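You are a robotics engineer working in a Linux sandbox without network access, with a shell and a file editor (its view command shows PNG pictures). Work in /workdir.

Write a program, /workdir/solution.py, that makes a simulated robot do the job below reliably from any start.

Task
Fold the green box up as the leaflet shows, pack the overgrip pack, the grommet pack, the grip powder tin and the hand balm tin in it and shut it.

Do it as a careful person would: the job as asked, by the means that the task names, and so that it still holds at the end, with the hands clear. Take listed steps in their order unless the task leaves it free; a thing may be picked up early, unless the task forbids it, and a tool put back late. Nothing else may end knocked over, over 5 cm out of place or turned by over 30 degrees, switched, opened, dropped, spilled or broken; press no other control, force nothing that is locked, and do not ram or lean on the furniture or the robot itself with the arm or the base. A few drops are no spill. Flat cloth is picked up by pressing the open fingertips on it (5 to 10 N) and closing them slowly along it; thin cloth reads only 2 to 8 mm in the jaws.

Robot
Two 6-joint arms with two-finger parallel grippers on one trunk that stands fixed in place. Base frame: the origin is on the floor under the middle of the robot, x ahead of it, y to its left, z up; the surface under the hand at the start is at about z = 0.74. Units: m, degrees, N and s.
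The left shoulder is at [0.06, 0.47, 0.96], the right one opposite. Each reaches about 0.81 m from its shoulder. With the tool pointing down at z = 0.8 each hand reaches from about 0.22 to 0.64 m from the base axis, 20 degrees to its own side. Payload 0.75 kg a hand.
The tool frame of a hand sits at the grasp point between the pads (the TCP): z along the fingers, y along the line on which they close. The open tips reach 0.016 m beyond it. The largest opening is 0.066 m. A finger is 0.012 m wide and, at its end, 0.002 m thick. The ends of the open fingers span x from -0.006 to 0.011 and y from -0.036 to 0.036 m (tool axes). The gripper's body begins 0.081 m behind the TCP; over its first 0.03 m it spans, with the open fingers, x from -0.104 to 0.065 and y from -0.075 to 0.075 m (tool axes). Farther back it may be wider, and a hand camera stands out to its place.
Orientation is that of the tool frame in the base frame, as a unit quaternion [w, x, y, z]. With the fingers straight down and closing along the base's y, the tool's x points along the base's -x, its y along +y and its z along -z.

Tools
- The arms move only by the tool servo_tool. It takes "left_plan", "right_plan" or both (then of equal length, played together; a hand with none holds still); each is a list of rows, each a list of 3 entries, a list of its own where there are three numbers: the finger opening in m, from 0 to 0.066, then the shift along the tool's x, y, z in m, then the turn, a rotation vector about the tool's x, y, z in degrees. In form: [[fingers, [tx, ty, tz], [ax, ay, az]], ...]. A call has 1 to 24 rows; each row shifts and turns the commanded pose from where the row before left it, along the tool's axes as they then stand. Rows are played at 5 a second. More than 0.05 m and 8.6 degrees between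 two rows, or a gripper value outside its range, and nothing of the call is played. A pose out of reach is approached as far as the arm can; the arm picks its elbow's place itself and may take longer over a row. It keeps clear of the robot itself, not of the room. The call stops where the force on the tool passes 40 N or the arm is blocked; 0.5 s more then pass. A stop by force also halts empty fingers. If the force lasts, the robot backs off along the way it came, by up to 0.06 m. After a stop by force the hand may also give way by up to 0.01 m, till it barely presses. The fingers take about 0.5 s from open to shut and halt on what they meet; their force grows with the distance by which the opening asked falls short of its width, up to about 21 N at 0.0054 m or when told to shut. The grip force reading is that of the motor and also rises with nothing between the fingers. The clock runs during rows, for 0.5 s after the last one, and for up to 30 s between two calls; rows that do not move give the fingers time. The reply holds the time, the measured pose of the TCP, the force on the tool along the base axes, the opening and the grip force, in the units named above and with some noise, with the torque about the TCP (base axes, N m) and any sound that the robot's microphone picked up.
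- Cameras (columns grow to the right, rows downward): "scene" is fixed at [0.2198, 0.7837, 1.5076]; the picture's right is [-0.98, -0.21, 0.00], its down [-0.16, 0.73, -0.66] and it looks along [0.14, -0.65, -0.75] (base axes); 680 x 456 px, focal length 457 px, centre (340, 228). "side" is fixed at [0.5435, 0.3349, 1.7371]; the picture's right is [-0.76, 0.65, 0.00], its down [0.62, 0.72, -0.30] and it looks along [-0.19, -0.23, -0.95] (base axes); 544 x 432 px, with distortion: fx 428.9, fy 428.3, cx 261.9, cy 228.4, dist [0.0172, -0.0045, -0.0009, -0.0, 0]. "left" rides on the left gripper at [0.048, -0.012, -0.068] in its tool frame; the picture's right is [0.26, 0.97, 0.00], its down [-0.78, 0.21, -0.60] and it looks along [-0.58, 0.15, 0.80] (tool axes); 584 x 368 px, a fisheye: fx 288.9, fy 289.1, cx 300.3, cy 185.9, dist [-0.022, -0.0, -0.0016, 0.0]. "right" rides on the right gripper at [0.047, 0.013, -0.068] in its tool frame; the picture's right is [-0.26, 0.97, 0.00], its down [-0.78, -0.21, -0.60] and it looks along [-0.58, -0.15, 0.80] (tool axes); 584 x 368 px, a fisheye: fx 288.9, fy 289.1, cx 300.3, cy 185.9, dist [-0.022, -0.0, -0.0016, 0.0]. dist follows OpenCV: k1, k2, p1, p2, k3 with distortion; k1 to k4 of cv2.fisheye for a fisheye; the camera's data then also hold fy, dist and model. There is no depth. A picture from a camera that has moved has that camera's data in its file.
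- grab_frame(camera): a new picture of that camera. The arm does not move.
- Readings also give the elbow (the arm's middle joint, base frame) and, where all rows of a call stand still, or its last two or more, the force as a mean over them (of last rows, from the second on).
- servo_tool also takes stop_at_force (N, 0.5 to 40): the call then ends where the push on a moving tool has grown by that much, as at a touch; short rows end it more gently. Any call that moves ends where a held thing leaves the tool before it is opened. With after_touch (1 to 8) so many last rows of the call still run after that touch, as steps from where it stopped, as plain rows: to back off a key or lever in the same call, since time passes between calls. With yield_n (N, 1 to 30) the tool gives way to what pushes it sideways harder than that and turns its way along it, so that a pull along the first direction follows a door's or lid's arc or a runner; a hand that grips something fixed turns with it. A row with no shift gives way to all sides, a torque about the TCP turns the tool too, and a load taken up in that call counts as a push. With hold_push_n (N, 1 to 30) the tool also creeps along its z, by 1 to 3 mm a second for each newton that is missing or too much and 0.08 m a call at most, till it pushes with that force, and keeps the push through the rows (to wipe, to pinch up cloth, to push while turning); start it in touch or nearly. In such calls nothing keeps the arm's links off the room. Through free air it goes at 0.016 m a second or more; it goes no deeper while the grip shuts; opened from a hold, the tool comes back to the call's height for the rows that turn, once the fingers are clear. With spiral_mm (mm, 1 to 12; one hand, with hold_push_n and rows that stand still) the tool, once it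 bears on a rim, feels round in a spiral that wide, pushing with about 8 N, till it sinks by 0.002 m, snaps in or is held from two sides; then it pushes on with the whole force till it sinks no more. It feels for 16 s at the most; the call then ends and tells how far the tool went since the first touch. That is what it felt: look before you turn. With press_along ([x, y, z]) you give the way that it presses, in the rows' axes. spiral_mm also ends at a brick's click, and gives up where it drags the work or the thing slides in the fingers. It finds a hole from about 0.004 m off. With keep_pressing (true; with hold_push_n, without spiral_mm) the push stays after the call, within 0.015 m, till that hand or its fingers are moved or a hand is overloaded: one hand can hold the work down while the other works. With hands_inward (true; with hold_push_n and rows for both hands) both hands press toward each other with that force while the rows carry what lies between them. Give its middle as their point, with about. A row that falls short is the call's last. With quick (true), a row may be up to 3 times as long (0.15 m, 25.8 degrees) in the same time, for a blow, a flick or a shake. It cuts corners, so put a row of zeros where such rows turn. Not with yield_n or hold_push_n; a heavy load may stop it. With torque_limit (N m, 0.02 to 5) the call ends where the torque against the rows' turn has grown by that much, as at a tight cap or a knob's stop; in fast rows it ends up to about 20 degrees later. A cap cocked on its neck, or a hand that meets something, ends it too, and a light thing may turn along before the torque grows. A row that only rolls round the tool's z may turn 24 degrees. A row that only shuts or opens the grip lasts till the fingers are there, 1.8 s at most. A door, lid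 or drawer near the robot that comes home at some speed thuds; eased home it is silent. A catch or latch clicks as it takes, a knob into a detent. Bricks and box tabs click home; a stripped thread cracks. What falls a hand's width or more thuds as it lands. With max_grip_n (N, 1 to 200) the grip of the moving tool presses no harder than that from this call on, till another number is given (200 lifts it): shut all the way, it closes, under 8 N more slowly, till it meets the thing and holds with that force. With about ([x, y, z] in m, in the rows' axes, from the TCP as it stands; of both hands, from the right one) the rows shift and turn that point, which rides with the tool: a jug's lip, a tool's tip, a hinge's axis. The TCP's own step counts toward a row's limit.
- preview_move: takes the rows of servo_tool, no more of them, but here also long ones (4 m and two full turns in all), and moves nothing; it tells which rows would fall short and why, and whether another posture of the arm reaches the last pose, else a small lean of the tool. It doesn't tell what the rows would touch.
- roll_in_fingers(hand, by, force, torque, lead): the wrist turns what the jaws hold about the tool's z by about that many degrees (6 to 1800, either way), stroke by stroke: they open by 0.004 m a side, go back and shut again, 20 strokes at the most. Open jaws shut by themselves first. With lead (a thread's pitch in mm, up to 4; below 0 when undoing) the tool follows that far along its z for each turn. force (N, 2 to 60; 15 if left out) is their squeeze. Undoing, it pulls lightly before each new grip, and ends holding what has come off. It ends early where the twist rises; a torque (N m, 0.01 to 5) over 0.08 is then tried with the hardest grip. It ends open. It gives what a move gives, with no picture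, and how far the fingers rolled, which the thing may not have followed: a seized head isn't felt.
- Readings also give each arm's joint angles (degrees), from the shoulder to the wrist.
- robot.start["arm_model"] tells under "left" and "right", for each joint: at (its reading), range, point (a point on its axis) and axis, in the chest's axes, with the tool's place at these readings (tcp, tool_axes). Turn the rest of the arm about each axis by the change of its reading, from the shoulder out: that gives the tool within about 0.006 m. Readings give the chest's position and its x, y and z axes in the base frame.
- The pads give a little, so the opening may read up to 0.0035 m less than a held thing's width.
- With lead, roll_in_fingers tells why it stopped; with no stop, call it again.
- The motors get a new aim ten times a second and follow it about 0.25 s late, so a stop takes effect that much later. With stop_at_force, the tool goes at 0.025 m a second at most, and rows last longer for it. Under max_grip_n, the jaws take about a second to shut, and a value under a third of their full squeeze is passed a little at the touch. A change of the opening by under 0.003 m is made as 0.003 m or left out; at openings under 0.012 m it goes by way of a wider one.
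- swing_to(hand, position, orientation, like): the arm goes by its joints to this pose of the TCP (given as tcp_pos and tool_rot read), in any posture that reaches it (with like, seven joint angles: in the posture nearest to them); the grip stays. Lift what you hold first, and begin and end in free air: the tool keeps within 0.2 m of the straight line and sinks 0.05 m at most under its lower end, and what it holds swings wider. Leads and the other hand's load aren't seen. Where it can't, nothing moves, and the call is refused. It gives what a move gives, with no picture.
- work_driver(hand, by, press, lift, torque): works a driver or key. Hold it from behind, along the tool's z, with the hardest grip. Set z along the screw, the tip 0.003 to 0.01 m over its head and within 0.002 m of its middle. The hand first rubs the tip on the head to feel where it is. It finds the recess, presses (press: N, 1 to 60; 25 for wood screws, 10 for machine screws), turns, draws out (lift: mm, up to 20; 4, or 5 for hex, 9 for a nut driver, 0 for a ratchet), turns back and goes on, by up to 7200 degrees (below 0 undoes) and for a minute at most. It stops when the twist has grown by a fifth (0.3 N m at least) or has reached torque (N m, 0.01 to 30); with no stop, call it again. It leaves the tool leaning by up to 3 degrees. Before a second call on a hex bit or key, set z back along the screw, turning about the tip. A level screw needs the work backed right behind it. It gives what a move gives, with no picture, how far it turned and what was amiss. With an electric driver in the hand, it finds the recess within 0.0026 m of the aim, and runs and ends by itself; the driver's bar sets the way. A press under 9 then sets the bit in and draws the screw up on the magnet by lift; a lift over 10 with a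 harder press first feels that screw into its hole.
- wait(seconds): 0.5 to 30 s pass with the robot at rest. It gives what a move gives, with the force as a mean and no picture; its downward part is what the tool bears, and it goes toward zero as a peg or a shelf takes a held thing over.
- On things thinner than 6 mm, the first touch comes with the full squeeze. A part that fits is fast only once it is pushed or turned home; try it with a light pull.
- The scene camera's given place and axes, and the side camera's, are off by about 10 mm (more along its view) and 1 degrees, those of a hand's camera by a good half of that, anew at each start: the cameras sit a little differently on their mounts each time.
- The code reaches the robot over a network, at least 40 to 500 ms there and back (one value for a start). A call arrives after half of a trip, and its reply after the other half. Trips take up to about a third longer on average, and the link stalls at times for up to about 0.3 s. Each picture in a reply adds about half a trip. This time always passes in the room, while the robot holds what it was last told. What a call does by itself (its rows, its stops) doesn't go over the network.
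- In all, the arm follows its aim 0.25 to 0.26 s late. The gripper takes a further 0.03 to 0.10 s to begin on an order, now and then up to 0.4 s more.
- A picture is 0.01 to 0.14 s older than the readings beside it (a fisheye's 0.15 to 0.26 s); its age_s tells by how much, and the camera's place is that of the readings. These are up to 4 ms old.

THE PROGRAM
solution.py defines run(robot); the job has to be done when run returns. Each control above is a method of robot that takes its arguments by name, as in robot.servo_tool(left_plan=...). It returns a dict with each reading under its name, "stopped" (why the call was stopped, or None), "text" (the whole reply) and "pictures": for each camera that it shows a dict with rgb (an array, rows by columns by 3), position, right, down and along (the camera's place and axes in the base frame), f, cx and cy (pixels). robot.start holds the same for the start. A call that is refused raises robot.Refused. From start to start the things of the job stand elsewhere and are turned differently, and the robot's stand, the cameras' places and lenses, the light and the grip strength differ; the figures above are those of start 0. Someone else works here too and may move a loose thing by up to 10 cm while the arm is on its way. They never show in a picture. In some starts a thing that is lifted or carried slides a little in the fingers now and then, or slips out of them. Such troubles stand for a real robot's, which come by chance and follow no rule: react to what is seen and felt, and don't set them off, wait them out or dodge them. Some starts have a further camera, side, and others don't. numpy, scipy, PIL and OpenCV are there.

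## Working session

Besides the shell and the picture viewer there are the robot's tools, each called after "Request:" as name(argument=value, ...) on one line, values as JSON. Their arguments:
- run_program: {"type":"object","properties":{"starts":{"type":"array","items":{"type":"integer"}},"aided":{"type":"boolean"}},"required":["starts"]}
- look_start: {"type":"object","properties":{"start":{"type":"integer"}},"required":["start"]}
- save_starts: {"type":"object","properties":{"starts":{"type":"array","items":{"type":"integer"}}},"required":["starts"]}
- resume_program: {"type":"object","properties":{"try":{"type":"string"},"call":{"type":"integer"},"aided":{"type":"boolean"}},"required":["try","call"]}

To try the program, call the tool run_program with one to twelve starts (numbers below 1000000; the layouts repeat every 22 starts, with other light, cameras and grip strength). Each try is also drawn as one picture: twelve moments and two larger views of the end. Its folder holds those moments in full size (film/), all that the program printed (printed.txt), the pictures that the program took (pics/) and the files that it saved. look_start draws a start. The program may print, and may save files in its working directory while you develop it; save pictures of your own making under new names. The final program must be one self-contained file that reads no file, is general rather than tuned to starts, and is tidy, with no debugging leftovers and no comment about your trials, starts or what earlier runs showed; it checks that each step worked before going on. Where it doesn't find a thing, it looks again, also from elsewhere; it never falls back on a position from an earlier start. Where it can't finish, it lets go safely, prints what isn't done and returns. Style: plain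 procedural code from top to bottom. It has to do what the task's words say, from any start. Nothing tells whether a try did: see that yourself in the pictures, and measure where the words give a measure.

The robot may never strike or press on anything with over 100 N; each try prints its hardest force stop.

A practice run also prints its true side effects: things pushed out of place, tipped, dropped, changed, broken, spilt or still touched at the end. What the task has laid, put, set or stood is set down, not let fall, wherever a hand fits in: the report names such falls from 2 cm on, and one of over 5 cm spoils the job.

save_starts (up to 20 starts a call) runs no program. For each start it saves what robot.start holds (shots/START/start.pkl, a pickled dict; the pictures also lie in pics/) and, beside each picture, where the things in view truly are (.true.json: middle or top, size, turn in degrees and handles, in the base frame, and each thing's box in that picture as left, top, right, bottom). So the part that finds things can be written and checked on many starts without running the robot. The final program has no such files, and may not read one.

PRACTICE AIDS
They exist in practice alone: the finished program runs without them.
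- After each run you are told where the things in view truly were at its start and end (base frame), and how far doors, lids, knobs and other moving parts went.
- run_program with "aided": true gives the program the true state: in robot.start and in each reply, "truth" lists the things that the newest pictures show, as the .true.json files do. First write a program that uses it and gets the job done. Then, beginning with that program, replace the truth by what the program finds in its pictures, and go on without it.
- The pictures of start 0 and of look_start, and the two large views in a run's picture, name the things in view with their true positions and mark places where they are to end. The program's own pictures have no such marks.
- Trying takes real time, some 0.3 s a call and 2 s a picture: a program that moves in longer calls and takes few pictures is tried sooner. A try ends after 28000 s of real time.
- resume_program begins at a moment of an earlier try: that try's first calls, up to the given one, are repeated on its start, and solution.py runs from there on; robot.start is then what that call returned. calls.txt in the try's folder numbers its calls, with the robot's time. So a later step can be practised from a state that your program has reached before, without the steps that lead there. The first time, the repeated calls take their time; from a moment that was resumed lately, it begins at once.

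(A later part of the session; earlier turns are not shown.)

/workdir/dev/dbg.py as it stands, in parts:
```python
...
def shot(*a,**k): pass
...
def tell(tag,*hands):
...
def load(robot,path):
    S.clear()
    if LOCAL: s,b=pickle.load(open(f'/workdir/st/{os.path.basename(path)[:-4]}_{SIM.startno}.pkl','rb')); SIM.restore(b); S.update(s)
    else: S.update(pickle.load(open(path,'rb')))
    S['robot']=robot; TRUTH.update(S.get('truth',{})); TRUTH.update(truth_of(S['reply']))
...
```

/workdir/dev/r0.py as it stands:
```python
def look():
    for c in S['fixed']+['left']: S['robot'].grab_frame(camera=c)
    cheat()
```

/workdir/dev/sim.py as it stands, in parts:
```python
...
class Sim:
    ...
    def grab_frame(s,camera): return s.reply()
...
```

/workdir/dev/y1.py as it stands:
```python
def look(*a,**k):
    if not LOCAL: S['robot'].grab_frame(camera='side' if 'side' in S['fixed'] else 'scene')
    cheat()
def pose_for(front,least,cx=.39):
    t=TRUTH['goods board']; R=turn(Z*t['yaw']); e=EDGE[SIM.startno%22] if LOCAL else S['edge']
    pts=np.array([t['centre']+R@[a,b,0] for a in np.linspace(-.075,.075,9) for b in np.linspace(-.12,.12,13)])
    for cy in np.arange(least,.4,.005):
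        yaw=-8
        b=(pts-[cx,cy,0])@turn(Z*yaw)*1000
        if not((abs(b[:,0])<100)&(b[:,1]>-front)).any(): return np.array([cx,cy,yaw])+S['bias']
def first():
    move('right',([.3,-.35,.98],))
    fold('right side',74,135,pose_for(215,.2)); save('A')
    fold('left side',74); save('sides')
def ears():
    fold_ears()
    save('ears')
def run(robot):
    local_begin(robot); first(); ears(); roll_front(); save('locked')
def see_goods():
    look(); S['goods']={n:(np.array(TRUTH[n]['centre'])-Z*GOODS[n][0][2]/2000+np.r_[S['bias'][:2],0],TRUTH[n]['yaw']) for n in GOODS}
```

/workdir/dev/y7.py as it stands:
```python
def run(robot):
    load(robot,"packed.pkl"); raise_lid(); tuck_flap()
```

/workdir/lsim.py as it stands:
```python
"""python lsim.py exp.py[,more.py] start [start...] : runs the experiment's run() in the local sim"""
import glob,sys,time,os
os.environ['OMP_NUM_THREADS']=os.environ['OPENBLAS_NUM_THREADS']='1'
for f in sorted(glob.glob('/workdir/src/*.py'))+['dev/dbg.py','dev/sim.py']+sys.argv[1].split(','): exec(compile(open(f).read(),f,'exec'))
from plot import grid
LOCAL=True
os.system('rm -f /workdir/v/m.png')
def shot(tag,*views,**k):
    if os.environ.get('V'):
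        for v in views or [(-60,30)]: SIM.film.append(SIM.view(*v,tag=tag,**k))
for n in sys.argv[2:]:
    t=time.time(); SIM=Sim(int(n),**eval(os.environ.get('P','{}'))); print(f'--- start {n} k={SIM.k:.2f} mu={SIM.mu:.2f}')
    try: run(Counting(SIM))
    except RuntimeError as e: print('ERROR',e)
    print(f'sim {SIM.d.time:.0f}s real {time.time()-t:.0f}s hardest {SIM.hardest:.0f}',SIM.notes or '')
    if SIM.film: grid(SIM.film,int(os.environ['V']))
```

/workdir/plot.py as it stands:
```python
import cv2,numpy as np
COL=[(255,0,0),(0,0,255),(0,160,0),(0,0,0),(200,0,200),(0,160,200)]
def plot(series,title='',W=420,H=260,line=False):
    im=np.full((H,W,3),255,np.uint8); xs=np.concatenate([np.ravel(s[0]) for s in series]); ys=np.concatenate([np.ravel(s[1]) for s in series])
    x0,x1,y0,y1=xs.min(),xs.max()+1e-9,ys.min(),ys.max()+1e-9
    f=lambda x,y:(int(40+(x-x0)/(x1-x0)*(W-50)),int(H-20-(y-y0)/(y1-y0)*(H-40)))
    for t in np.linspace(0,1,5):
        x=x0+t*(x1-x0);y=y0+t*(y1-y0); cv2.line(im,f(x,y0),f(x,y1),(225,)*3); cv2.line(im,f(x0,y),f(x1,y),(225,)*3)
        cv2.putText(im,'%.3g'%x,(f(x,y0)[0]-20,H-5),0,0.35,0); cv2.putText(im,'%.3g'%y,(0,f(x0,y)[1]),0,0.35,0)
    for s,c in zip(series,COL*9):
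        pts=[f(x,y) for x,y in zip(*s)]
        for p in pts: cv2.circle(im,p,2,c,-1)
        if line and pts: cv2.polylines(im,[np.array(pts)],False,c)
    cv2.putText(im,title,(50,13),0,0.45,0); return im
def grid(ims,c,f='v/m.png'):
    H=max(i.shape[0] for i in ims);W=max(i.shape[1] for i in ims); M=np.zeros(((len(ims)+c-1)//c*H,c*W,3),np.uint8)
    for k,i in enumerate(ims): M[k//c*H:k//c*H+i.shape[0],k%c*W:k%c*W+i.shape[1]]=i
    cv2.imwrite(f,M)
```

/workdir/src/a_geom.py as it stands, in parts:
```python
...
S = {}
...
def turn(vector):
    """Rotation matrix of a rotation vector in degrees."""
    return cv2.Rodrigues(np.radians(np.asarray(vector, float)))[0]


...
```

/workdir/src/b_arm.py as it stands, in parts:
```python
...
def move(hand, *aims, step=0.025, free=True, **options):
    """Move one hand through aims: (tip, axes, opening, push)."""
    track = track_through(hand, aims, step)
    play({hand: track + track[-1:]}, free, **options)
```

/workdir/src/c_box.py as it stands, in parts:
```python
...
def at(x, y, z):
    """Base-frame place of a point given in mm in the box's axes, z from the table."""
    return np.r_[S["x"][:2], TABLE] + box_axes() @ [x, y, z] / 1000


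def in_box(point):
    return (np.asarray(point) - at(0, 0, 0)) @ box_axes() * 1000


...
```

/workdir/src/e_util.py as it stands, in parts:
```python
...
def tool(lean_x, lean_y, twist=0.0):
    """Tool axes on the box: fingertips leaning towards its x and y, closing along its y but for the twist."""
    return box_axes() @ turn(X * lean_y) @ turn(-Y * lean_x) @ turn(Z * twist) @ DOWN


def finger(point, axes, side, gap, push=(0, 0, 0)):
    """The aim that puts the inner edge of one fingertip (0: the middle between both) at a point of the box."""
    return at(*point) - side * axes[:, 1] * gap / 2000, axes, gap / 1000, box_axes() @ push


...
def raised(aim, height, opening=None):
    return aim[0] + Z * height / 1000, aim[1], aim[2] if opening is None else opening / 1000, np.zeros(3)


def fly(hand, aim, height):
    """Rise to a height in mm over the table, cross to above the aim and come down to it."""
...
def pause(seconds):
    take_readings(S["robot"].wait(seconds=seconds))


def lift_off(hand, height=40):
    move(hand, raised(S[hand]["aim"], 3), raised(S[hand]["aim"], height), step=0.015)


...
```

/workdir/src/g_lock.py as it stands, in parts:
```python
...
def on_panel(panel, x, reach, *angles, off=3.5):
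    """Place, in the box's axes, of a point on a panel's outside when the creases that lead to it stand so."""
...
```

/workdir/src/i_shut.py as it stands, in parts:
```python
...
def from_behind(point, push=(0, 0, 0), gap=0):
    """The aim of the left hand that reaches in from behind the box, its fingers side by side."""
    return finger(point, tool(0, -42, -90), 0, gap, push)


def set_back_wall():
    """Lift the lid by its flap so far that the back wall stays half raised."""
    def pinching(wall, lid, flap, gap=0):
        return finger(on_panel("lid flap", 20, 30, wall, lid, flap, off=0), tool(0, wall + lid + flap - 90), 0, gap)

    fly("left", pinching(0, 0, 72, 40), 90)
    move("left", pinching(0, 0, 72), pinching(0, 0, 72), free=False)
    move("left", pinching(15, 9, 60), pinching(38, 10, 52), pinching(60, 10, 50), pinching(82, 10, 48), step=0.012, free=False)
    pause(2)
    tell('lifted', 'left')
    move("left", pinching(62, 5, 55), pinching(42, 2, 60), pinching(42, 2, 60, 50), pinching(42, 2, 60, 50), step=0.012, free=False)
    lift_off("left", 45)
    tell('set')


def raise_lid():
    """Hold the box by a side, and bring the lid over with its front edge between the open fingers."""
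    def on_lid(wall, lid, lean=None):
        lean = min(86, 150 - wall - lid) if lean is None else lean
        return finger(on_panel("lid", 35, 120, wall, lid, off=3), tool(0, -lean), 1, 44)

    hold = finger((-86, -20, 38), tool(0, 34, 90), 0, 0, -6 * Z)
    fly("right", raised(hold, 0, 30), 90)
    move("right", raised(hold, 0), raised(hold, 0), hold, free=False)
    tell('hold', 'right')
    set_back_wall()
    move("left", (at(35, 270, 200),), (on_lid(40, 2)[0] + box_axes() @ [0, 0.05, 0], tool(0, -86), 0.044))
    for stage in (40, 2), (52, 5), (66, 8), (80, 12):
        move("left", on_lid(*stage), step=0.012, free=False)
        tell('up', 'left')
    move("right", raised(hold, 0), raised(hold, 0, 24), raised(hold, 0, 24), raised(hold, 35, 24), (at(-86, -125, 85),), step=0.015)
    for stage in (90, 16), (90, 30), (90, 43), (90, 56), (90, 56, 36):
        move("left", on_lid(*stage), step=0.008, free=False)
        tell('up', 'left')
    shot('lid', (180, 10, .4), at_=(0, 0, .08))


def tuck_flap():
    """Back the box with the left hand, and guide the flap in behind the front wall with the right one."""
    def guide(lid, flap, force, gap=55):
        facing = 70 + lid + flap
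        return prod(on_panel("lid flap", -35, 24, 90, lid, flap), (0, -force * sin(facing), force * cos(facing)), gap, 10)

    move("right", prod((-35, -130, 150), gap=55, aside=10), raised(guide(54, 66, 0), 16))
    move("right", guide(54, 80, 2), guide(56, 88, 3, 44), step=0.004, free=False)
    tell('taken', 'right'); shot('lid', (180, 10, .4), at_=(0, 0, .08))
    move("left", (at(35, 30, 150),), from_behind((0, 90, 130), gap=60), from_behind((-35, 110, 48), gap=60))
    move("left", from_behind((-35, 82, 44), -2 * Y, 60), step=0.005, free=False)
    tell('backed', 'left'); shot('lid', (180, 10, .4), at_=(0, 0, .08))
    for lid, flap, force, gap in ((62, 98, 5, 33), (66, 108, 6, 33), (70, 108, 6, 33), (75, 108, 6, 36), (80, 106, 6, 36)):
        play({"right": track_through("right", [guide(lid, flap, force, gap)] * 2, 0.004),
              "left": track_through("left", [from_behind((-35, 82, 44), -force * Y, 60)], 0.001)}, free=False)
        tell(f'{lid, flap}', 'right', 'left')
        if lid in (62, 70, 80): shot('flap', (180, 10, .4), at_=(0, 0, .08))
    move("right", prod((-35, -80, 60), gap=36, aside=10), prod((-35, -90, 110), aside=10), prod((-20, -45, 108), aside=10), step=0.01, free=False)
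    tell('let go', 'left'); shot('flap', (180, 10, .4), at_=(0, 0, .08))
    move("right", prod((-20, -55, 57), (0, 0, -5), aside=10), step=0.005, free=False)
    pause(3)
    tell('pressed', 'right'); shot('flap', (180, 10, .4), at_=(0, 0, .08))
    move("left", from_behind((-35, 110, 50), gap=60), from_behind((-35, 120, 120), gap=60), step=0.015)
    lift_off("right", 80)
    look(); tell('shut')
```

```bash
cd /workdir && sed -i 's/pinching(38, 10, 52), pinching(60, 10, 50), pinching(82, 10, 48)/pinching(38, 10, 50), pinching(60, 10, 42), pinching(80, 10, 36)/; s/pinching(62, 5, 55), /pinching(62, 5, 48), /' src/i_shut.py && V=4 python lsim.py dev/y1.py,dev/y7.py 0 | ./flt 170 | tail -n +3
```

```text
[499] lifted: B=81 Lid=9 Fl=36 LBE=89 RBE=89 |l miss 0,0,-2 g3/19 |L1/Fl:19 L-1/Fl:20 LS/R1:19 LS/R-1:20 
[505] set: B=38 Lid=1 Fl=58 
[512] up: B=45 Lid=3 Fl=61 |l miss 0,1,1 g44/1 |L-1/Fl:2 LS/R1:20 LS/R-1:20 
[514] up: B=54 |l miss -0,0,0 g44/0 |LS/R1:19 LS/R-1:20 
[516] up: B=66 Lid=7 |l miss -0,1,-1 g44/0 |L1/Lid:1 LS/R1:20 LS/R-1:20 
[518] up: B=81 Lid=9 |l miss -0,0,0 g44/0 |L1/Lid:1 LS/R1:20 LS/R-1:20 
[524] up: B=90 Lid=12 y=106 yaw=-4 |l miss -0,-1,2 g44/1 |L1/Lid:1 L-1/Fl:2 
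[526] up: Lid=26 Fl=66 |l miss 0,-0,1 g44/1 |L1/Lid:1 L-1/Fl:2 
[527] up: Lid=40 |l miss -0,-1,2 g44/1 |L-1/Fl:2 
[529] up: Lid=53 |l miss -1,-2,2 g44/1 |L-1/Fl:2 
[531] up: Fl=60 |l miss 0,-1,1 g44/0 |L1/Lid:1 
[539] taken: B=83 Lid=66 Fl=66 y=110 |r miss -1,-0,-1 g44/0 |Fl/R-1:3 LBE/LW:2 RBE/RW:1 
[546] backed: B=86 Lid=63 Fl=74 |l miss 1,2,-0 g59/0 |B/L-1:6 Fl/R-1:4 
[548] (62, 98): Lid=69 Fl=90 x=368 y=108 |r miss 2,-2,-3 g32/1 |l miss 1,0,-0 g59/0 |B/L-1:6 Fl/R-1:7 
[550] (66, 108): Lid=73 Fl=103 |r miss 2,-1,-1 g32/2 |l miss 1,0,-0 g59/0 |B/L-1:7 Fl/R-1:9 LBE/LW:3 RBE/RW:2 
[551] (70, 108): Lid=76 |r miss 2,-2,-2 g32/2 |l miss 1,-0,-0 g59/0 |B/L-1:7 Fl/R-1:8 LBE/LW:2 RBE/RW:1 
[553] (75, 108): Lid=80 Fl=102 y=110 |r miss 2,-2,-2 g35/2 |l miss 0,-0,-0 g59/0 |B/L1:2 B/L-1:5 Fl/R-1:8 LBE/LW:2 RBE/RW:2 
[555] (80, 106): B=87 Lid=85 |r miss 2,-2,-1 g35/2 |l miss 0,-0,-0 g59/0 |B/L-1:7 Fl/R-1:7 LBE/LW:1 RBE/RW:1 
[558] let go: Fl=92 y=108 yaw=-2 |l miss -0,-3,1 g59/0 |B/L1:1 I/Fl:3 LBE/LW:1 
[564] pressed: Lid=93 Fl=85 |r miss -1,-2,-5 g-2/16 |Lid/R-1:2 I/Fl:2 LBE/Lid:8 Lid/RBE:8 LBE/LW:3 RBE/RW:2 
[569] shut: LBE=91 RBE=91 
sim 569s real 23s hardest 43 
```

```bash
cd /workdir && sed -i 's/on_panel("lid flap", -35, 24, 90, lid, flap)/on_panel("lid flap", -35, 26, 90, lid, flap)/' src/i_shut.py && cat > dev/r2.py <<'EOF'
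def run(robot):
    load(robot,'/workdir/runs/046_start0/packed.pkl')
    raise_lid(); [S['robot'].grab_frame(camera=c) for c in ('scene','side','right')]; tuck_flap()
EOF
./mk dev/y1.py dev/x1.py dev/r0.py dev/r2.py
```

```text
(no output)
```

Request:
resume_program(try="046_start0", call=605, aided=true)

```text
start 0: the program ran to its end; ended at 1248 s after 43 calls; force stops 0; side effects: kit goods was pushed out of place; kit box lid is still touched; kit box flap is still touched; picture: runs/047_start0/film.png
truly, at the start (base frame, m): green box middle [0.35, 0.233, 0.741], turned -27.0 degrees; overgrip pack middle [0.346, -0.09, 0.758], turned -2.0 degrees; green box inside top [0.35, 0.234, 0.743], turned -27.0 degrees; grommet pack middle [0.426, -0.092, 0.758], turned -2.0 degrees; grip powder tin middle [0.342, -0.195, 0.758], turned -2.0 degrees; hand balm tin middle [0.422, -0.197, 0.758], turned -2.0 degrees; goods board middle [0.383, -0.146, 0.746], turned -2.0 degrees; green box front wall middle [0.303, 0.141, 0.741], turned to -0.0 degrees (shut 90.0, open 0.0); green box wall top middle [0.289, 0.114, 0.741], turned to -0.0 degrees (shut 90.0, open 0.0); green box right front ear middle [0.404, 0.09, 0.741], turned to -0.0 degrees (shut 90.0, open 0.0); green box inner wall middle [0.276, 0.088, 0.741], turned to -0.0 degrees (shut 90.0, open 0.0); green box right side middle [0.451, 0.182, 0.741], turned to -0.0 degrees (shut 90.0, open 0.0); green box left front ear middle [0.202, 0.193, 0.741], turned to -0.0 degrees (shut 90.0, open 0.0); green box left side middle [0.249, 0.284, 0.741], turned to -0.0 degrees (shut 90.0, open 0.0); box leaflet middle [0.64, 0.123, 0.873], turned -102.0 degrees; green box back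 wall middle [0.396, 0.325, 0.741], turned to -0.0 degrees (shut 90.0, open 0.0)
truly, at the end (base frame, m): green box middle [0.378, -0.031, 0.762], turned -19.0 degrees; grommet pack middle [0.416, -0.02, 0.779], turned 69.0 degrees; grip powder tin middle [0.338, -0.046, 0.768], turned 12.0 degrees; hand balm tin middle [0.399, -0.06, 0.768], turned 42.0 degrees; green box left lid wing middle [0.319, 0.041, 0.893], turned to 88.5 degrees (shut 90.0, open 0.0); green box lid middle [0.403, 0.034, 0.896], turned to 46.4 degrees (shut 90.0, open 0.0); green box lid flap middle [0.39, -0.01, 0.95], turned to 101.7 degrees (shut 90.0, open 0.0); green box left back ear middle [0.345, 0.047, 0.807], turned to 93.4 degrees (shut 90.0, open 0.0); green box back wall middle [0.407, 0.049, 0.805], turned to 51.4 degrees (shut 90.0, open 0.0); green box left side middle [0.294, -0.009, 0.79], turned to 88.5 degrees (shut 90.0, open 0.0); green box right lid wing middle [0.476, -0.012, 0.889], turned to 85.3 degrees (shut 90.0, open 0.0); green box right back ear middle [0.455, 0.013, 0.806], turned to 86.2 degrees (shut 90.0, open 0.0); green box wall top middle [0.352, -0.111, 0.796], turned to 78.7 degrees (shut 90.0, open 0.0); green box right side middle [0.459, -0.065, 0.786], turned to 88.6 degrees (shut 90.0, open 0.0); green box left front ear middle [0.299, -0.086, 0.772], turned to 89.9 degrees (shut 90.0, open 0.0); green box inner wall middle [0.355, -0.102, 0.772], turned to 100.3 degrees (shut 90.0, open 0.0)
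truly, parts that move: green box front wall turns from 90 (shut) to 0 (open) degrees: -0 at the start, -0 to 89.6 on the way, 89.6 at the end; green box wall top turns from 90 (shut) to 0 (open) degrees: -0 at the start, -0 to 78.8 on the way, 78.7 at the end; green box right front ear turns from 90 (shut) to 0 (open) degrees: -0 at the start, -0 to -0 on the way, -0 at the end; green box inner wall turns from 90 (shut) to 0 (open) degrees: -0 at the start, -0 to 100.3 on the way, 100.3 at the end; green box right side turns from 90 (shut) to 0 (open) degrees: -0 at the start, -0 to 88.7 on the way, 88.6 at the end; green box left front ear turns from 90 (shut) to 0 (open) degrees: -0 at the start, -0 to 89.9 on the way, 89.9 at the end; green box left side turns from 90 (shut) to 0 (open) degrees: -0 at the start, -0 to 89.2 on the way, 88.5 at the end; green box back wall turns from 90 (shut) to 0 (open) degrees: -0 at the start, -0 to 67.5 on the way, 51.4 at the end
[1163] hold: F=90 T=79 I=100 Fl=62 LS=89 RS=89 LFE=90 LBE=93 RFE=90 RBE=84 LW=95 RW=86 x=378 y=107 yaw=-8 |r miss -1,0,1 g2/21 F -3,-7,9  
[1178] lifted: Lid=9 Fl=36 x=380 y=105 |l miss -2,-3,-1 g2/21 F -16,16,-3  
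[1184] set: B=33 Lid=-0 Fl=60  
[1190] up: Lid=2 Fl=73 y=101 yaw=-11 |l miss 9,15,14 g42/0 F 11,19,4  
[1192] up: Lid=50 Fl=67 |l miss 5,4,7 g44/0 F 12,5,-4  
[1194] up: Lid=60 Fl=63 |l miss 1,1,3 g44/0 F 13,2,-4  
[1196] up: Lid=64 |l miss 1,-1,3 g44/0 F 1,1,-4  
[1202] up: Lid=57 RBE=87 |l miss 1,-1,2 g44/0 F -12,6,2  
[1204] up: y=98 yaw=-13 |l miss 2,0,3 g44/0 F -13,9,-1  
[1205] up: Fl=75 x=377 y=74 yaw=-16 |l miss 4,1,7 g45/0 F -12,12,3  
[1207] up: Fl=120 RBE=98 x=374 y=45 yaw=-11 |l miss 5,1,11 g44/2 F -12,15,6  
[1209] up: Fl=108 RBE=100 |l miss 4,1,11 g45/5 F 12,-6,2  
[1217] taken: B=67 LBE=100 |r miss -1,3,1 g45/2 F 4,8,7  
[1224] backed: B=63 Lid=59 Fl=133 LBE=97 RBE=96 LW=92 x=387 y=43 yaw=10 |l miss -0,-3,0 g60/0 F -7,5,6  
[1225] STOP: LBE=99 RBE=98 x=385 y=32 yaw=0 stopped in row 3 (right hand): the held thing left the tool; the commanded pose is now the measured one 
[1227] (62, 98): RBE=96 x=383 y=24 yaw=-8 |r miss -0,7,11 g34/4 F 4,9,8 |l miss 2,-5,3 g60/0 F 4,-3,-4  
[1228] (66, 108): B=65 Fl=131 LBE=100 |r miss -1,7,17 g34/4 F -4,-7,9 |l miss 2,-5,3 g60/0 F 4,-1,-5  
[1230] (70, 108): Fl=128 LBE=103 RBE=103 |r miss -0,11,22 g34/5 F 2,5,11 |l miss 2,-5,3 g60/0 F 4,-1,-5  
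[1231] (75, 108): Fl=83 LBE=102 RBE=98 LW=90 x=381 y=14 |r miss -1,10,21 g36/2 F -1,-2,11 |l miss 2,-6,3 g60/0 F 4,-2,-4  
[1233] (80, 106): B=66 Fl=94 LBE=106 RBE=102 |r miss 1,14,26 g37/3 F 3,6,13 |l miss 2,-5,3 g60/0 F 3,-2,-5  
[1236] let go: B=61 Lid=45 Fl=105 LBE=93 RBE=87 LW=88 y=-30 yaw=-17 tilt=4 |l miss 2,-6,4 g60/0 F 3,-1,-4  
[1243] pressed: B=47 Lid=70 Fl=100 LBE=100 RBE=99 tilt=0 |r miss 2,14,34 g31/20 F -2,2,21  
[1248] shut: B=51 Lid=46 Fl=102 LBE=93 RBE=86 x=378 yaw=-19 tilt=14
```

```bash
cd /workdir && python - <<'EOF'
p='src/i_shut.py'; s=open(p).read()
a=s.index('def raise_lid'); b=s.index("def tuck_flap")
s=s[:a]+'''def raise_lid():
    """Hold the box by a side, push the lid upright, and bring it over with its front edge between the fingers."""
    def on_lid(wall, lid, lean, gap=42):
        return finger(on_panel("lid", 20, 120, wall, lid, off=3), tool(0, -lean), 1, gap)

    hold = finger((-86, -36, 41), tool(0, 39, 90), 0, 0, -6 * Z)
    fly("right", raised(hold, 0, 30), 90)
    move("right", raised(hold, 0), raised(hold, 0), hold, free=False)
    tell('hold', 'right')
    set_back_wall()
    move("left", (at(20, 290, 190), None, 0), (at(20, 300, 75), tool(0, -68)), (at(20, 232, 60),))
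    for stage in (32, 2, 72, 0), (50, 4, 72, 0), (68, 7, 72, 0), (86, 9, 76, 0), (86, 9, 76, 46), (88, 10, 50, 46):
        move("left", on_lid(*stage), step=0.012, free=False)
        tell('up', 'left')
    move("right", raised(hold, 0), raised(hold, 0, 24), raised(hold, 0, 24), (at(-86, -64, 72),), (at(-86, -125, 85),), step=0.012)
    for stage in (90, 18, 40), (90, 30, 28), (90, 43, 16), (90, 56, 6), (90, 56, 36):
        move("left", on_lid(*stage), step=0.008, free=False)
        peek(); tell('up', 'left')
    shot('lid', (180, 10, .4), at_=(0, 0, .08))


'''+s[b:]
s=s.replace("        tell(f'{lid, flap}'","        peek(); tell(f'{lid, flap}'").replace("    tell('taken'","    peek(); tell('taken'").replace("    tell('let go'","    peek(); tell('let go'")
open(p,'w').write(s)
EOF
cat >> dev/dbg.py <<'EOF'
def peek():
    if not LOCAL: S['robot'].grab_frame(camera='scene')
EOF
V=4 python lsim.py dev/y1.py,dev/y7.py 0 | ./flt 150 | tail -n +5;./mk dev/y1.py dev/x1.py dev/r0.py dev/r2.py
```

```text
[512] up: |l miss -1,-0,0 g-2/16 |LS/R1:19 LS/R-1:21 
[514] up: B=50 Lid=2 |l miss -0,1,-0 g-2/16 |LS/R1:19 LS/R-1:20 
[516] up: B=68 Lid=6 |l miss -0,1,-1 g-2/16 |L-1/Lid:1 LS/R1:19 LS/R-1:20 
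[518] up: B=85 Lid=9 |l miss 0,1,-0 g-2/16 |L-1/Lid:1 LS/R1:19 LS/R-1:20 
[519] up: |l miss 1,1,-1 g46/0 |L1/Lid:1 LS/R1:20 LS/R-1:20 
[521] up: B=87 |l miss -0,0,2 g46/0 |L-1/Fl:1 LS/R1:19 LS/R-1:20 
[526] up: B=90 Lid=15 Fl=63 y=109 |l miss 1,-0,2 g43/1 |L1/Lid:1 L-1/Fl:2 B/LBE:1 B/RBE:1 
[528] up: Lid=27 Fl=65 |l miss 1,-0,2 g43/1 |L1/Lid:1 L-1/Fl:2 
[530] up: Lid=41 |l miss 0,-1,1 g43/0 |L1/Lid:1 L-1/Fl:1 B/LBE:1 
[532] up: Lid=54 Fl=63 |l miss 0,0,1 g43/0 |L1/Lid:1 
[534] up: Fl=59 y=108 |l miss -0,1,1 g43/0 |L1/Lid:2 
[541] taken: B=84 Lid=66 Fl=67 y=111 yaw=-4 |r miss -1,-0,-1 g44/0 |Fl/R-1:3 LBE/LW:2 RBE/RW:1 !!{'left finger-1/right finger1': (5.4)} 
[549] backed: B=86 Lid=63 Fl=75 |l miss 0,1,1 g61/0 |B/L-1:6 Fl/R-1:4 
[551] (62, 98): Lid=68 Fl=92 x=367 yaw=-2 |r miss 1,-2,-4 g32/1 |l miss 0,-0,1 g61/0 |B/L-1:6 Fl/R-1:7 
[552] (66, 108): Lid=72 Fl=102 |r miss 1,-3,-3 g32/2 |l miss 0,-0,1 g61/0 |B/L1:5 B/L-1:3 Fl/R-1:8 
[554] (70, 108): Lid=76 Fl=106 |r miss 1,-1,-2 g32/2 |l miss 0,-0,1 g61/0 |B/L1:2 B/L-1:6 Fl/R-1:8 
[556] (75, 108): Lid=81 Fl=104 |r miss 1,-2,-3 g35/2 |l miss 0,-0,1 g61/0 |B/L1:2 B/L-1:6 Fl/R-1:8 
[557] (80, 106): Lid=84 y=109 |r miss 2,-2,-0 g35/2 |l miss 1,-1,1 g61/1 |B/L1:3 B/L-1:6 Fl/R-1:8 
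[561] let go: Fl=92 y=106 |l miss -1,-4,1 g61/0 |B/L1:1 I/Fl:3 LBE/LW:1 
[567] pressed: B=88 Lid=94 Fl=85 |r miss -1,-2,-5 g-2/15 |Lid/R-1:3 I/Fl:2 LBE/Lid:8 Lid/RBE:8 LBE/LW:3 RBE/RW:2 
[572] shut: LBE=91 
sim 572s real 23s hardest 43 
```

```bash
cd /workdir && sed -i 's/on_panel("lid", 20, 120/on_panel("lid", 42, 120/; s/(at(20, 290, 190), None, 0), (at(20, 300, 75), tool(0, -68)), (at(20, 232, 60),)/(at(42, 290, 190), None, 0), (at(42, 300, 75), tool(0, -68)), (at(42, 232, 60),)/' src/i_shut.py; ./mk dev/y1.py dev/x1.py dev/r0.py dev/r2.py
```

```text
(no output)
```

Request:
resume_program(try="046_start0", call=605, aided=true)

```text
start 0: the program ran to its end; ended at 1254 s after 56 calls; force stops 0; side effects: none; picture: runs/048_start0/film.png
truly, at the start (base frame, m): green box middle [0.35, 0.233, 0.741], turned -27.0 degrees; overgrip pack middle [0.346, -0.09, 0.758], turned -2.0 degrees; green box inside top [0.35, 0.234, 0.743], turned -27.0 degrees; grommet pack middle [0.426, -0.092, 0.758], turned -2.0 degrees; grip powder tin middle [0.342, -0.195, 0.758], turned -2.0 degrees; hand balm tin middle [0.422, -0.197, 0.758], turned -2.0 degrees; goods board middle [0.383, -0.146, 0.746], turned -2.0 degrees; green box front wall middle [0.303, 0.141, 0.741], turned to -0.0 degrees (shut 90.0, open 0.0); green box wall top middle [0.289, 0.114, 0.741], turned to -0.0 degrees (shut 90.0, open 0.0); green box right front ear middle [0.404, 0.09, 0.741], turned to -0.0 degrees (shut 90.0, open 0.0); green box inner wall middle [0.276, 0.088, 0.741], turned to -0.0 degrees (shut 90.0, open 0.0); green box right side middle [0.451, 0.182, 0.741], turned to -0.0 degrees (shut 90.0, open 0.0); green box left front ear middle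 [0.202, 0.193, 0.741], turned to -0.0 degrees (shut 90.0, open 0.0); green box left side middle [0.249, 0.284, 0.741], turned to -0.0 degrees (shut 90.0, open 0.0); box leaflet middle [0.64, 0.123, 0.873], turned -102.0 degrees; green box back wall middle [0.396, 0.325, 0.741], turned to -0.0 degrees (shut 90.0, open 0.0)
truly, at the end (base frame, m): green box middle [0.382, 0.077, 0.741], turned -7.0 degrees; overgrip pack middle [0.358, 0.114, 0.753], turned 85.0 degrees; green box inside top [0.382, 0.079, 0.743], turned -7.0 degrees; grommet pack middle [0.414, 0.106, 0.753], turned 85.0 degrees; grip powder tin middle [0.346, 0.061, 0.753], turned 23.0 degrees; hand balm tin middle [0.407, 0.057, 0.753], turned 55.0 degrees; green box lid middle [0.394, 0.183, 0.853], turned to 44.0 degrees (shut 90.0, open 0.0); green box left lid wing middle [0.312, 0.172, 0.855], turned to 94.6 degrees (shut 90.0, open 0.0); green box lid flap middle [0.391, 0.158, 0.931], turned to 69.0 degrees (shut 90.0, open 0.0); green box wall top middle [0.373, 0.004, 0.795], turned to 78.7 degrees (shut 90.0, open 0.0); green box inner wall middle [0.374, 0.008, 0.77], turned to 100.3 degrees (shut 90.0, open 0.0); green box front wall middle [0.373, 0.001, 0.768], turned to 89.6 degrees (shut 90.0, open 0.0); green box left front ear middle [0.316, 0.011, 0.768], turned to 89.6 degrees (shut 90.0, open 0.0); green box back wall middle [0.393, 0.17, 0.762], turned to 49.4 degrees (shut 90.0, open 0.0); green box left back ear middle [0.333, 0.157, 0.768], turned to 89.3 degrees (shut 90.0, open 0.0); green box left side middle [0.296, 0.087, 0.768], turned to 89.3 degrees (shut 90.0, open 0.0)
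truly, parts that move: green box front wall turns from 90 (shut) to 0 (open) degrees: -0 at the start, -0 to 89.6 on the way, 89.6 at the end; green box wall top turns from 90 (shut) to 0 (open) degrees: -0 at the start, -0 to 78.8 on the way, 78.7 at the end; green box right front ear turns from 90 (shut) to 0 (open) degrees: -0 at the start, -0 to -0 on the way, -0 at the end; green box inner wall turns from 90 (shut) to 0 (open) degrees: -0 at the start, -0 to 100.3 on the way, 100.3 at the end; green box right side turns from 90 (shut) to 0 (open) degrees: -0 at the start, -0 to 88.8 on the way, 88.8 at the end; green box left front ear turns from 90 (shut) to 0 (open) degrees: -0 at the start, -0 to 89.6 on the way, 89.6 at the end; green box left side turns from 90 (shut) to 0 (open) degrees: -0 at the start, -0 to 89.3 on the way, 89.3 at the end; green box back wall turns from 90 (shut) to 0 (open) degrees: -0 at the start, -0 to 90.5 on the way, 49.4 at the end
[1163] hold: F=90 T=79 I=100 Fl=62 LS=89 RS=89 LFE=90 LBE=93 RFE=90 RBE=84 LW=95 RW=86 x=378 y=107 yaw=-8 |r miss -1,0,1 g2/21 F -2,-4,10  
[1178] lifted: Lid=10 Fl=37 x=380 y=105 |l miss -1,-2,0 g2/21 F -17,16,-2  
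[1184] set: Lid=-0 Fl=60  
[1190] up:  |l miss 0,1,-2 g0/17 F 11,3,-11  
[1192] up: Lid=2 |l miss 0,1,-2 g0/17 F 13,3,-9  
[1194] up: Lid=5 |l miss 0,2,-2 g0/16 F 12,2,-8  
[1196] up: Lid=7 |l miss 2,2,-1 g0/17 F -11,4,5  
[1198] up:  |l miss 2,2,-2 g46/0 F 0,2,-9  
[1199] up:  |l miss 3,1,0 g46/0 F 3,2,-6  
[1205] up: Lid=15 Fl=66 RBE=90 |l miss 3,1,2 g43/1 F -12,8,2  
[1207] up: Lid=27 Fl=69 |l miss 3,1,2 g43/0 F -14,9,-0  
[1209] up: Lid=40 |l miss 3,0,2 g43/0 F -14,12,0  
[1211] up: Lid=54 Fl=66 |l miss 3,1,2 g43/0 F -15,14,0  
[1213] up: Fl=62 |l miss 2,2,-2 g43/0 F 15,-9,-4  
[1221] taken: B=90 Lid=62 Fl=75 y=107 yaw=-10 |r miss -1,-1,-2 g44/0 F 1,2,6  
[1228] backed: Lid=59 Fl=92 x=378 y=104 yaw=-8 |l miss 0,-0,-0 g60/0 F -7,8,7  
[1230] (62, 98): Lid=62 Fl=107 |r miss -0,-1,-1 g32/2 F 2,-0,7 |l miss 1,-3,1 g60/0 F -4,4,4  
[1232] (66, 108): Lid=66 Fl=117 |r miss -0,-1,-1 g32/1 F 2,-1,7 |l miss 1,-3,1 g60/0 F -5,6,4  
[1234] (70, 108): Lid=70 Fl=118 y=102 |r miss -1,0,1 g32/2 F 3,-0,7 |l miss 2,-3,1 g60/0 F -5,6,4  
[1236] (75, 108): Lid=75 Fl=116 |r miss -1,-0,0 g36/2 F -2,-7,8 |l miss 2,-3,1 g60/0 F -4,7,3  
[1237] (80, 106): Lid=80 Fl=118 |r miss -1,2,3 g36/2 F 1,-1,8 |l miss 2,-3,1 g60/0 F -4,6,3  
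[1241] let go: B=66 Lid=47 Fl=69 LBE=89 x=382 y=78 |l miss 1,-5,1 g60/0 F -3,1,3  
[1248] pressed:  |r miss -2,-5,-9 g0/15 F -3,-4,4  
[1253] shut: B=49 Lid=44 RW=88
```

```bash
cd /workdir && python - <<'EOF'
p='src/i_shut.py'; s=open(p).read()
a=s.index('    for lid, flap, force, gap in'); 
s=s[:a]+'''    for stage in (62, 94, 3, 34), (66, 105, 4, 33), (71, 105, 4, 33), (77, 104, 4, 35):
        move("right", guide(*stage), step=0.004, free=False)
        peek(); tell(f'{stage}', 'right', 'left')
    shot('flap', (180, 10, .4), at_=(0, 0, .08))
    tip, axes, opening, _ = S["right"]["aim"]
    x, y, z = in_box(tip + axes[:, 1] * opening / 2)
    steep = turn(axes[:, 0] * 20) @ axes
    move("right", finger((x, y, z), steep, 1, 46, -2 * Z), finger((x, y, z - 4), steep, 1, 66, -2 * Z), step=0.003, free=False)
    peek(); tell('let go', 'right'); shot('flap', (180, 10, .4), at_=(0, 0, .08))
    for z in (62, 56):
        move("right", finger((x, y - 4, z), steep, 1, 66, -4 * Z), step=0.003, free=False)
        peek(); tell('press', 'right')
    pause(6)
    tell('pressed', 'right'); shot('flap', (180, 10, .4), at_=(0, 0, .08))
    move("left", from_behind((-35, 110, 50), gap=60), from_behind((-35, 120, 120), gap=60), step=0.015)
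    lift_off("right", 80)
    look(); tell('shut')
    pause(20); look(); tell('later')


'''
open(p,'w').write(s)
EOF
V=4 python lsim.py dev/y1.py,dev/y7.py 0 | ./flt 150 | tail -n 13;./mk dev/y1.py dev/x1.py dev/r0.py dev/r2.py
```

```text
[541] taken: B=83 Lid=65 Fl=69 y=111 |r miss -1,-0,-1 g44/0 |Fl/R-1:3 LBE/LW:2 RBE/RW:1 
[549] backed: B=87 Lid=59 Fl=81 |l miss 0,1,1 g61/0 |B/L-1:6 Fl/R-1:4 
[551] (62, 94, 3, 34): Lid=66 Fl=88 x=367 y=110 |r miss 1,-1,-2 g35/1 |l miss 0,1,1 g61/0 |B/L-1:4 Fl/R-1:4 
[553] (66, 105, 4, 33): Lid=69 Fl=99 |r miss 1,-2,-2 g32/2 |l miss 0,1,1 g61/0 |B/L-1:6 Fl/R-1:6 
[554] (71, 105, 4, 33): Lid=74 Fl=101 |r miss 1,-1,-0 g33/4 |l miss 0,1,1 g61/0 |B/L-1:7 Lid/R1:5 Fl/R-1:6 
[556] (77, 104, 4, 35): Lid=80 Fl=99 |r miss 1,-1,-0 g36/4 |l miss 0,1,1 g61/0 |B/L-1:6 Lid/R1:4 Fl/R-1:5 
[559] let go: Fl=93 y=108 |r miss -0,2,2 g66/1 |Lid/R1:3 I/Fl:3 LBE/LW:1 
[561] press: Lid=90 Fl=88 |r miss -1,-0,-3 g66/1 |Lid/R1:2 I/Fl:2 LBE/LW:1 
[562] press: Lid=93 Fl=86 |r miss -1,-1,-3 g66/0 |Lid/R1:3 I/Fl:2 LBE/Lid:7 Lid/RBE:7 LBE/LW:2 RBE/RW:1 
[568] pressed: |r miss -1,-1,-3 g66/0 |Lid/R1:3 I/Fl:2 LBE/Lid:8 Lid/RBE:8 LBE/LW:3 RBE/RW:3 
[573] shut: LBE=91 
[593] later: RBE=91 
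sim 593s real 28s hardest 43 
```

Request:
resume_program(try="046_start0", call=605, aided=true)

```text
start 0: the program ran to its end; ended at 1277 s after 61 calls; force stops 0; side effects: none; picture: runs/049_start0/film.png
truly, at the start (base frame, m): green box middle [0.35, 0.233, 0.741], turned -27.0 degrees; overgrip pack middle [0.346, -0.09, 0.758], turned -2.0 degrees; green box inside top [0.35, 0.234, 0.743], turned -27.0 degrees; grommet pack middle [0.426, -0.092, 0.758], turned -2.0 degrees; grip powder tin middle [0.342, -0.195, 0.758], turned -2.0 degrees; hand balm tin middle [0.422, -0.197, 0.758], turned -2.0 degrees; goods board middle [0.383, -0.146, 0.746], turned -2.0 degrees; green box front wall middle [0.303, 0.141, 0.741], turned to -0.0 degrees (shut 90.0, open 0.0); green box wall top middle [0.289, 0.114, 0.741], turned to -0.0 degrees (shut 90.0, open 0.0); green box right front ear middle [0.404, 0.09, 0.741], turned to -0.0 degrees (shut 90.0, open 0.0); green box inner wall middle [0.276, 0.088, 0.741], turned to -0.0 degrees (shut 90.0, open 0.0); green box right side middle [0.451, 0.182, 0.741], turned to -0.0 degrees (shut 90.0, open 0.0); green box left front ear middle [0.202, 0.193, 0.741], turned to -0.0 degrees (shut 90.0, open 0.0); green box left side middle [0.249, 0.284, 0.741], turned to -0.0 degrees (shut 90.0, open 0.0); box leaflet middle [0.64, 0.123, 0.873], turned -102.0 degrees; green box back wall middle [0.396, 0.325, 0.741], turned to -0.0 degrees (shut 90.0, open 0.0)
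truly, at the end (base frame, m): green box middle [0.378, 0.1, 0.741], turned -7.0 degrees; green box inside top [0.378, 0.102, 0.743], turned -7.0 degrees; green box wall top middle [0.369, 0.027, 0.795], turned to 78.7 degrees (shut 90.0, open 0.0); green box inner wall middle [0.369, 0.031, 0.77], turned to 100.3 degrees (shut 90.0, open 0.0); green box front wall middle [0.368, 0.024, 0.768], turned to 89.6 degrees (shut 90.0, open 0.0); green box lid flap middle [0.37, 0.035, 0.767], turned to 85.4 degrees (shut 90.0, open 0.0); green box lid middle [0.379, 0.107, 0.792], turned to 94.4 degrees (shut 90.0, open 0.0); green box back wall middle [0.388, 0.177, 0.768], turned to 87.8 degrees (shut 90.0, open 0.0); green box left back ear middle [0.33, 0.179, 0.768], turned to 90.6 degrees (shut 90.0, open 0.0); green box left lid wing middle [0.299, 0.114, 0.771], turned to 94.6 degrees (shut 90.0, open 0.0); green box left side middle [0.292, 0.111, 0.768], turned to 89.8 degrees (shut 90.0, open 0.0); green box right lid wing middle [0.461, 0.094, 0.771], turned to 88.1 degrees (shut 90.0, open 0.0); green box right side middle [0.464, 0.089, 0.768], turned to 89.7 degrees (shut 90.0, open 0.0); goods board middle [0.383, -0.146, 0.746], turned -2.0 degrees; box leaflet middle [0.647, 0.123, 0.873], turned -101.0 degrees
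truly, parts that move: green box front wall turns from 90 (shut) to 0 (open) degrees: -0 at the start, -0 to 89.6 on the way, 89.6 at the end; green box wall top turns from 90 (shut) to 0 (open) degrees: -0 at the start, -0 to 78.8 on the way, 78.7 at the end; green box right front ear turns from 90 (shut) to 0 (open) degrees: -0 at the start, -0 to -0 on the way, -0 at the end; green box inner wall turns from 90 (shut) to 0 (open) degrees: -0 at the start, -0 to 100.3 on the way, 100.3 at the end; green box right side turns from 90 (shut) to 0 (open) degrees: -0 at the start, -0 to 89.7 on the way, 89.7 at the end; green box left front ear turns from 90 (shut) to 0 (open) degrees: -0 at the start, -0 to 89.6 on the way, 89.6 at the end; green box left side turns from 90 (shut) to 0 (open) degrees: -0 at the start, -0 to 89.8 on the way, 89.8 at the end; green box back wall turns from 90 (shut) to 0 (open) degrees: -0 at the start, -0 to 90.5 on the way, 87.8 at the end
[1163] hold: F=90 T=79 I=100 Fl=62 LS=89 RS=89 LFE=90 LBE=93 RFE=90 RBE=84 LW=95 RW=86 x=379 y=107 yaw=-8 |r miss -1,0,0 g2/21 F -3,-5,9  
[1178] lifted: Lid=9 Fl=37 x=381 y=105 |l miss -2,-2,-0 g2/21 F -15,16,-3  
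[1184] set: Lid=-0 Fl=60  
[1190] up:  |l miss 0,0,-2 g0/17 F 10,3,-12  
[1192] up: Lid=2 |l miss 0,0,-2 g0/16 F 13,3,-10  
[1194] up: Lid=4 |l miss 1,2,-2 g0/16 F 14,3,-9  
[1196] up: Lid=7 |l miss 2,2,-1 g0/16 F -10,4,5  
[1197] up:  |l miss 3,2,-2 g46/0 F 3,-0,-9  
[1199] up:  |l miss 3,1,-0 g46/0 F 3,0,-7  
[1204] up: Lid=15 Fl=67 RBE=90 |l miss 3,1,2 g43/0 F -13,7,2  
[1206] up: Lid=27 Fl=70 |l miss 4,1,2 g43/0 F -12,8,-0  
[1208] up: Lid=40 |l miss 3,0,2 g43/1 F -14,12,-0  
[1210] up: Lid=54 Fl=66 |l miss 3,0,2 g43/0 F -14,14,0  
[1212] up: Lid=55 Fl=62 yaw=-10 |l miss 2,2,-2 g43/0 F 15,-9,-3  
[1220] taken: B=90 Lid=62 Fl=74 y=107 |r miss -1,-1,-2 g44/0 F 2,2,7  
[1228] backed: Lid=59 Fl=89 x=379 y=104 yaw=-8 |l miss 1,-0,1 g59/0 F -8,8,8  
[1230] (62, 94, 3, 34): Lid=62 Fl=98 |r miss 1,-1,-1 g34/1 F 2,2,7 |l miss 1,-1,1 g59/0 F -6,7,7  
[1232] (66, 105, 4, 33): Lid=67 Fl=107 |r miss 1,-2,-1 g32/1 F 1,-3,6 |l miss 2,-1,1 g59/0 F -6,7,6  
[1234] (71, 105, 4, 33): Lid=71 |r miss 1,-1,1 g33/3 F 1,0,7 |l miss 2,-1,1 g59/0 F -5,5,5  
[1237] (77, 104, 4, 35): Lid=79 Fl=105 |r miss 2,-1,-1 g36/1 F 0,-3,6 |l miss 2,-1,0 g59/0 F -4,6,5  
[1239] let go: B=88 Lid=84 Fl=93 y=100 |r miss 1,-2,-3 g66/0 F 9,21,-4  
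[1241] press: Lid=91 Fl=89 |r miss 0,-2,-3 g66/0 F 1,4,6  
[1243] press: B=90 Lid=93 Fl=87 LBE=95 |r miss 1,-3,-3 g66/0 F 0,1,7  
[1250] pressed:  |r miss 1,-2,-3 g66/0 F -1,0,8  
[1255] shut: B=88 Lid=94 Fl=85 LBE=91 RW=88  
[1276] later:
```

```bash
cd /workdir; mkdir -p bak && cp -r src dev bak/; ls runs/045_start0/pics/*.png | head -50 | xargs -n1 basename | tr '\n' ' '; cat mont.py plot.py; python mont.py v/m.png 2 1 $(ls runs/045_start0/pics/*left.png | sed -n '1p;4p;5p;14p') $(ls runs/040_start0/pics/*left.png | sed -n '1p;3p')
```

```text
383_left.png 406_scene.png 407_side.png 408_left.png 416_scene.png 417_side.png 418_left.png 426_scene.png 427_side.png 428_left.png 436_scene.png 437_side.png 438_left.png 452_scene.png 453_side.png 454_left.png 462_scene.png 463_side.png 464_left.png 472_scene.png 473_side.png 474_left.png 482_scene.png 483_side.png 484_left.png 492_scene.png 493_side.png 494_left.png 508_scene.png 509_side.png 510_left.png 518_scene.png 519_side.png 520_left.png 534_scene.png 535_side.png 536_left.png 544_scene.png 545_side.png 546_left.png 554_scene.png 555_side.png 556_left.png 564_scene.png 565_side.png 566_left.png import cv2,sys,numpy as np
# mont.py out cols scale files... ; prefix r: rotates by 180
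out,cols,sc=sys.argv[1],int(sys.argv[2]),float(sys.argv[3])
ims=[]
for f in sys.argv[4:]:
    im=cv2.imread(f)
    if ('left' in f or 'right' in f) : im=im[::-1,::-1].copy()
    im=cv2.resize(im,None,fx=sc,fy=sc,interpolation=cv2.INTER_CUBIC if sc>1 else cv2.INTER_AREA)
    cv2.putText(im,f.split('/')[-1][:-4],(5,18),0,0.55,(0,255,255),1); ims.append(im)
H=max(i.shape[0] for i in ims);W=max(i.shape[1] for i in ims)
rows=(len(ims)+cols-1)//cols
M=np.zeros((rows*H,cols*W,3),np.uint8)
for k,i in enumerate(ims): M[k//cols*H:k//cols*H+i.shape[0],k%cols*W:k%cols*W+i.shape[1]]=i
cv2.imwrite(out,M)
import cv2,numpy as np
COL=[(255,0,0),(0,0,255),(0,160,0),(0,0,0),(200,0,200),(0,160,200)]
def plot(series,title='',W=420,H=260,line=False):
    im=np.full((H,W,3),255,np.uint8); xs=np.concatenate([np.ravel(s[0]) for s in series]); ys=np.concatenate([np.ravel(s[1]) for s in series])
    x0,x1,y0,y1=xs.min(),xs.max()+1e-9,ys.min(),ys.max()+1e-9
    f=lambda x,y:(int(40+(x-x0)/(x1-x0)*(W-50)),int(H-20-(y-y0)/(y1-y0)*(H-40)))
    for t in np.linspace(0,1,5):
        x=x0+t*(x1-x0);y=y0+t*(y1-y0); cv2.line(im,f(x,y0),f(x,y1),(225,)*3); cv2.line(im,f(x0,y),f(x1,y),(225,)*3)
        cv2.putText(im,'%.3g'%x,(f(x,y0)[0]-20,H-5),0,0.35,0); cv2.putText(im,'%.3g'%y,(0,f(x0,y)[1]),0,0.35,0)
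    for s,c in zip(series,COL*9):
        pts=[f(x,y) for x,y in zip(*s)]
        for p in pts: cv2.circle(im,p,2,c,-1)
        if line and pts: cv2.polylines(im,[np.array(pts)],False,c)
    cv2.putText(im,title,(50,13),0,0.45,0); return im
def grid(ims,c,f='v/m.png'):
    H=max(i.shape[0] for i in ims);W=max(i.shape[1] for i in ims); M=np.zeros(((len(ims)+c-1)//c*H,c*W,3),np.uint8)
    for k,i in enumerate(ims): M[k//c*H:k//c*H+i.shape[0],k%c*W:k%c*W+i.shape[1]]=i
    cv2.imwrite(f,M)
```

View /workdir/v/m.png

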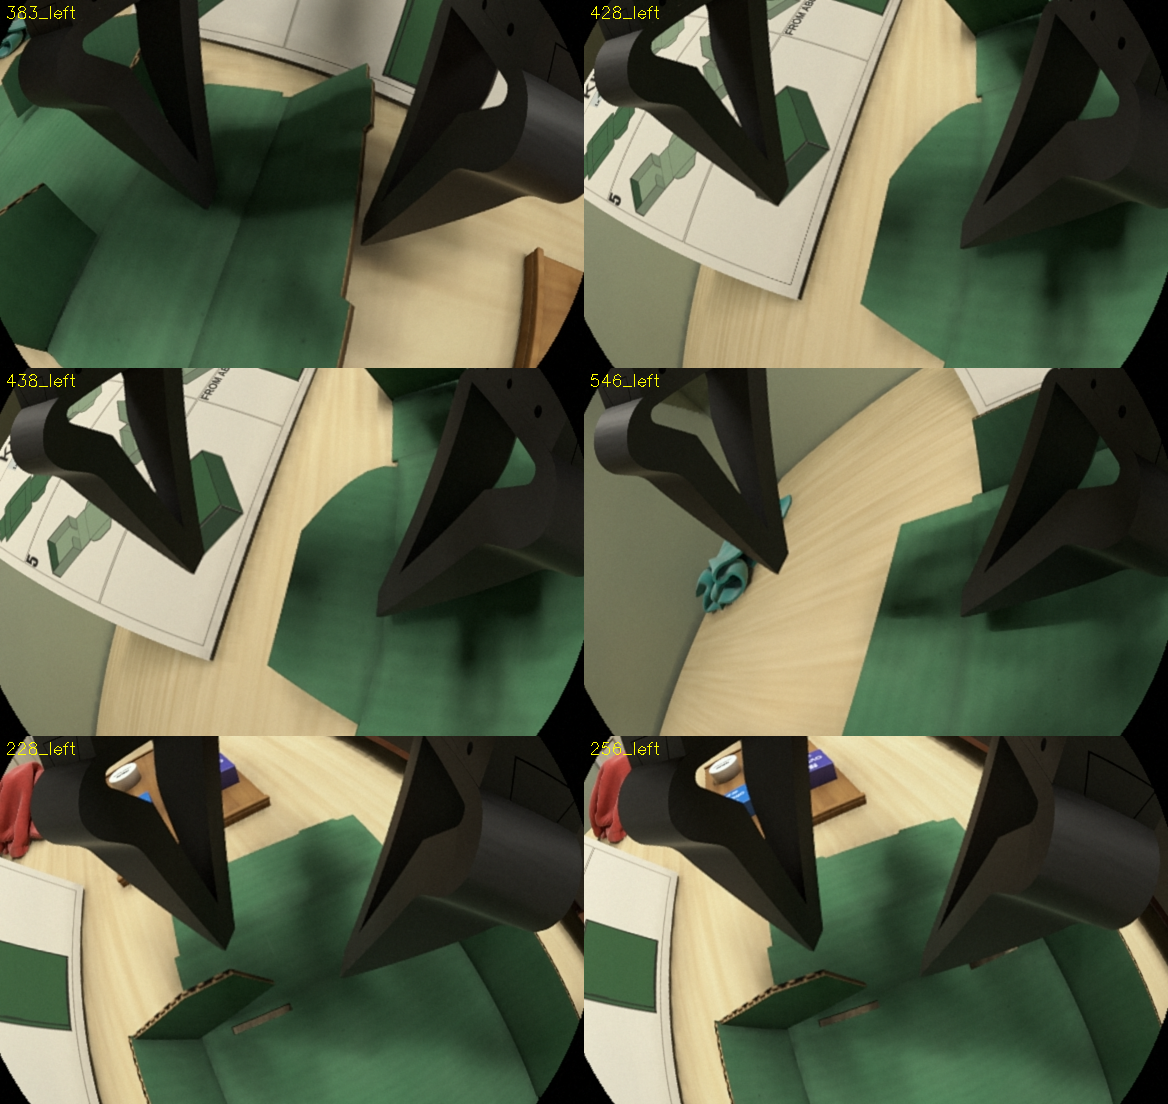

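```bash
cd /workdir && ls shots/0/pics shots/1/pics; python - <<'EOF'
import cv2,glob
from plot import grid
ims=[]
for i in range(0,24):
    f=glob.glob(f'shots/{i}/pics/*scene.png')[0]; im=cv2.imread(f); im=cv2.resize(im,(300,200),interpolation=cv2.INTER_AREA); cv2.putText(im,str(i)+('s' if glob.glob(f'shots/{i}/pics/*side.png') else ''),(3,15),0,.5,(0,255,255),1); ims.append(im)
grid(ims,5)
EOF
```

```text
shots/0/pics:
000_left.json
000_left.png
000_left.true.json
000_right.json
000_right.png
000_right.true.json
000_scene.json
000_scene.png
000_scene.true.json
000_side.json
000_side.png
000_side.true.json

shots/1/pics:
000_left.json
000_left.png
000_left.true.json
000_right.json
000_right.png
000_right.true.json
000_scene.json
000_scene.png
000_scene.true.json
000_side.json
000_side.png
000_side.true.json
```

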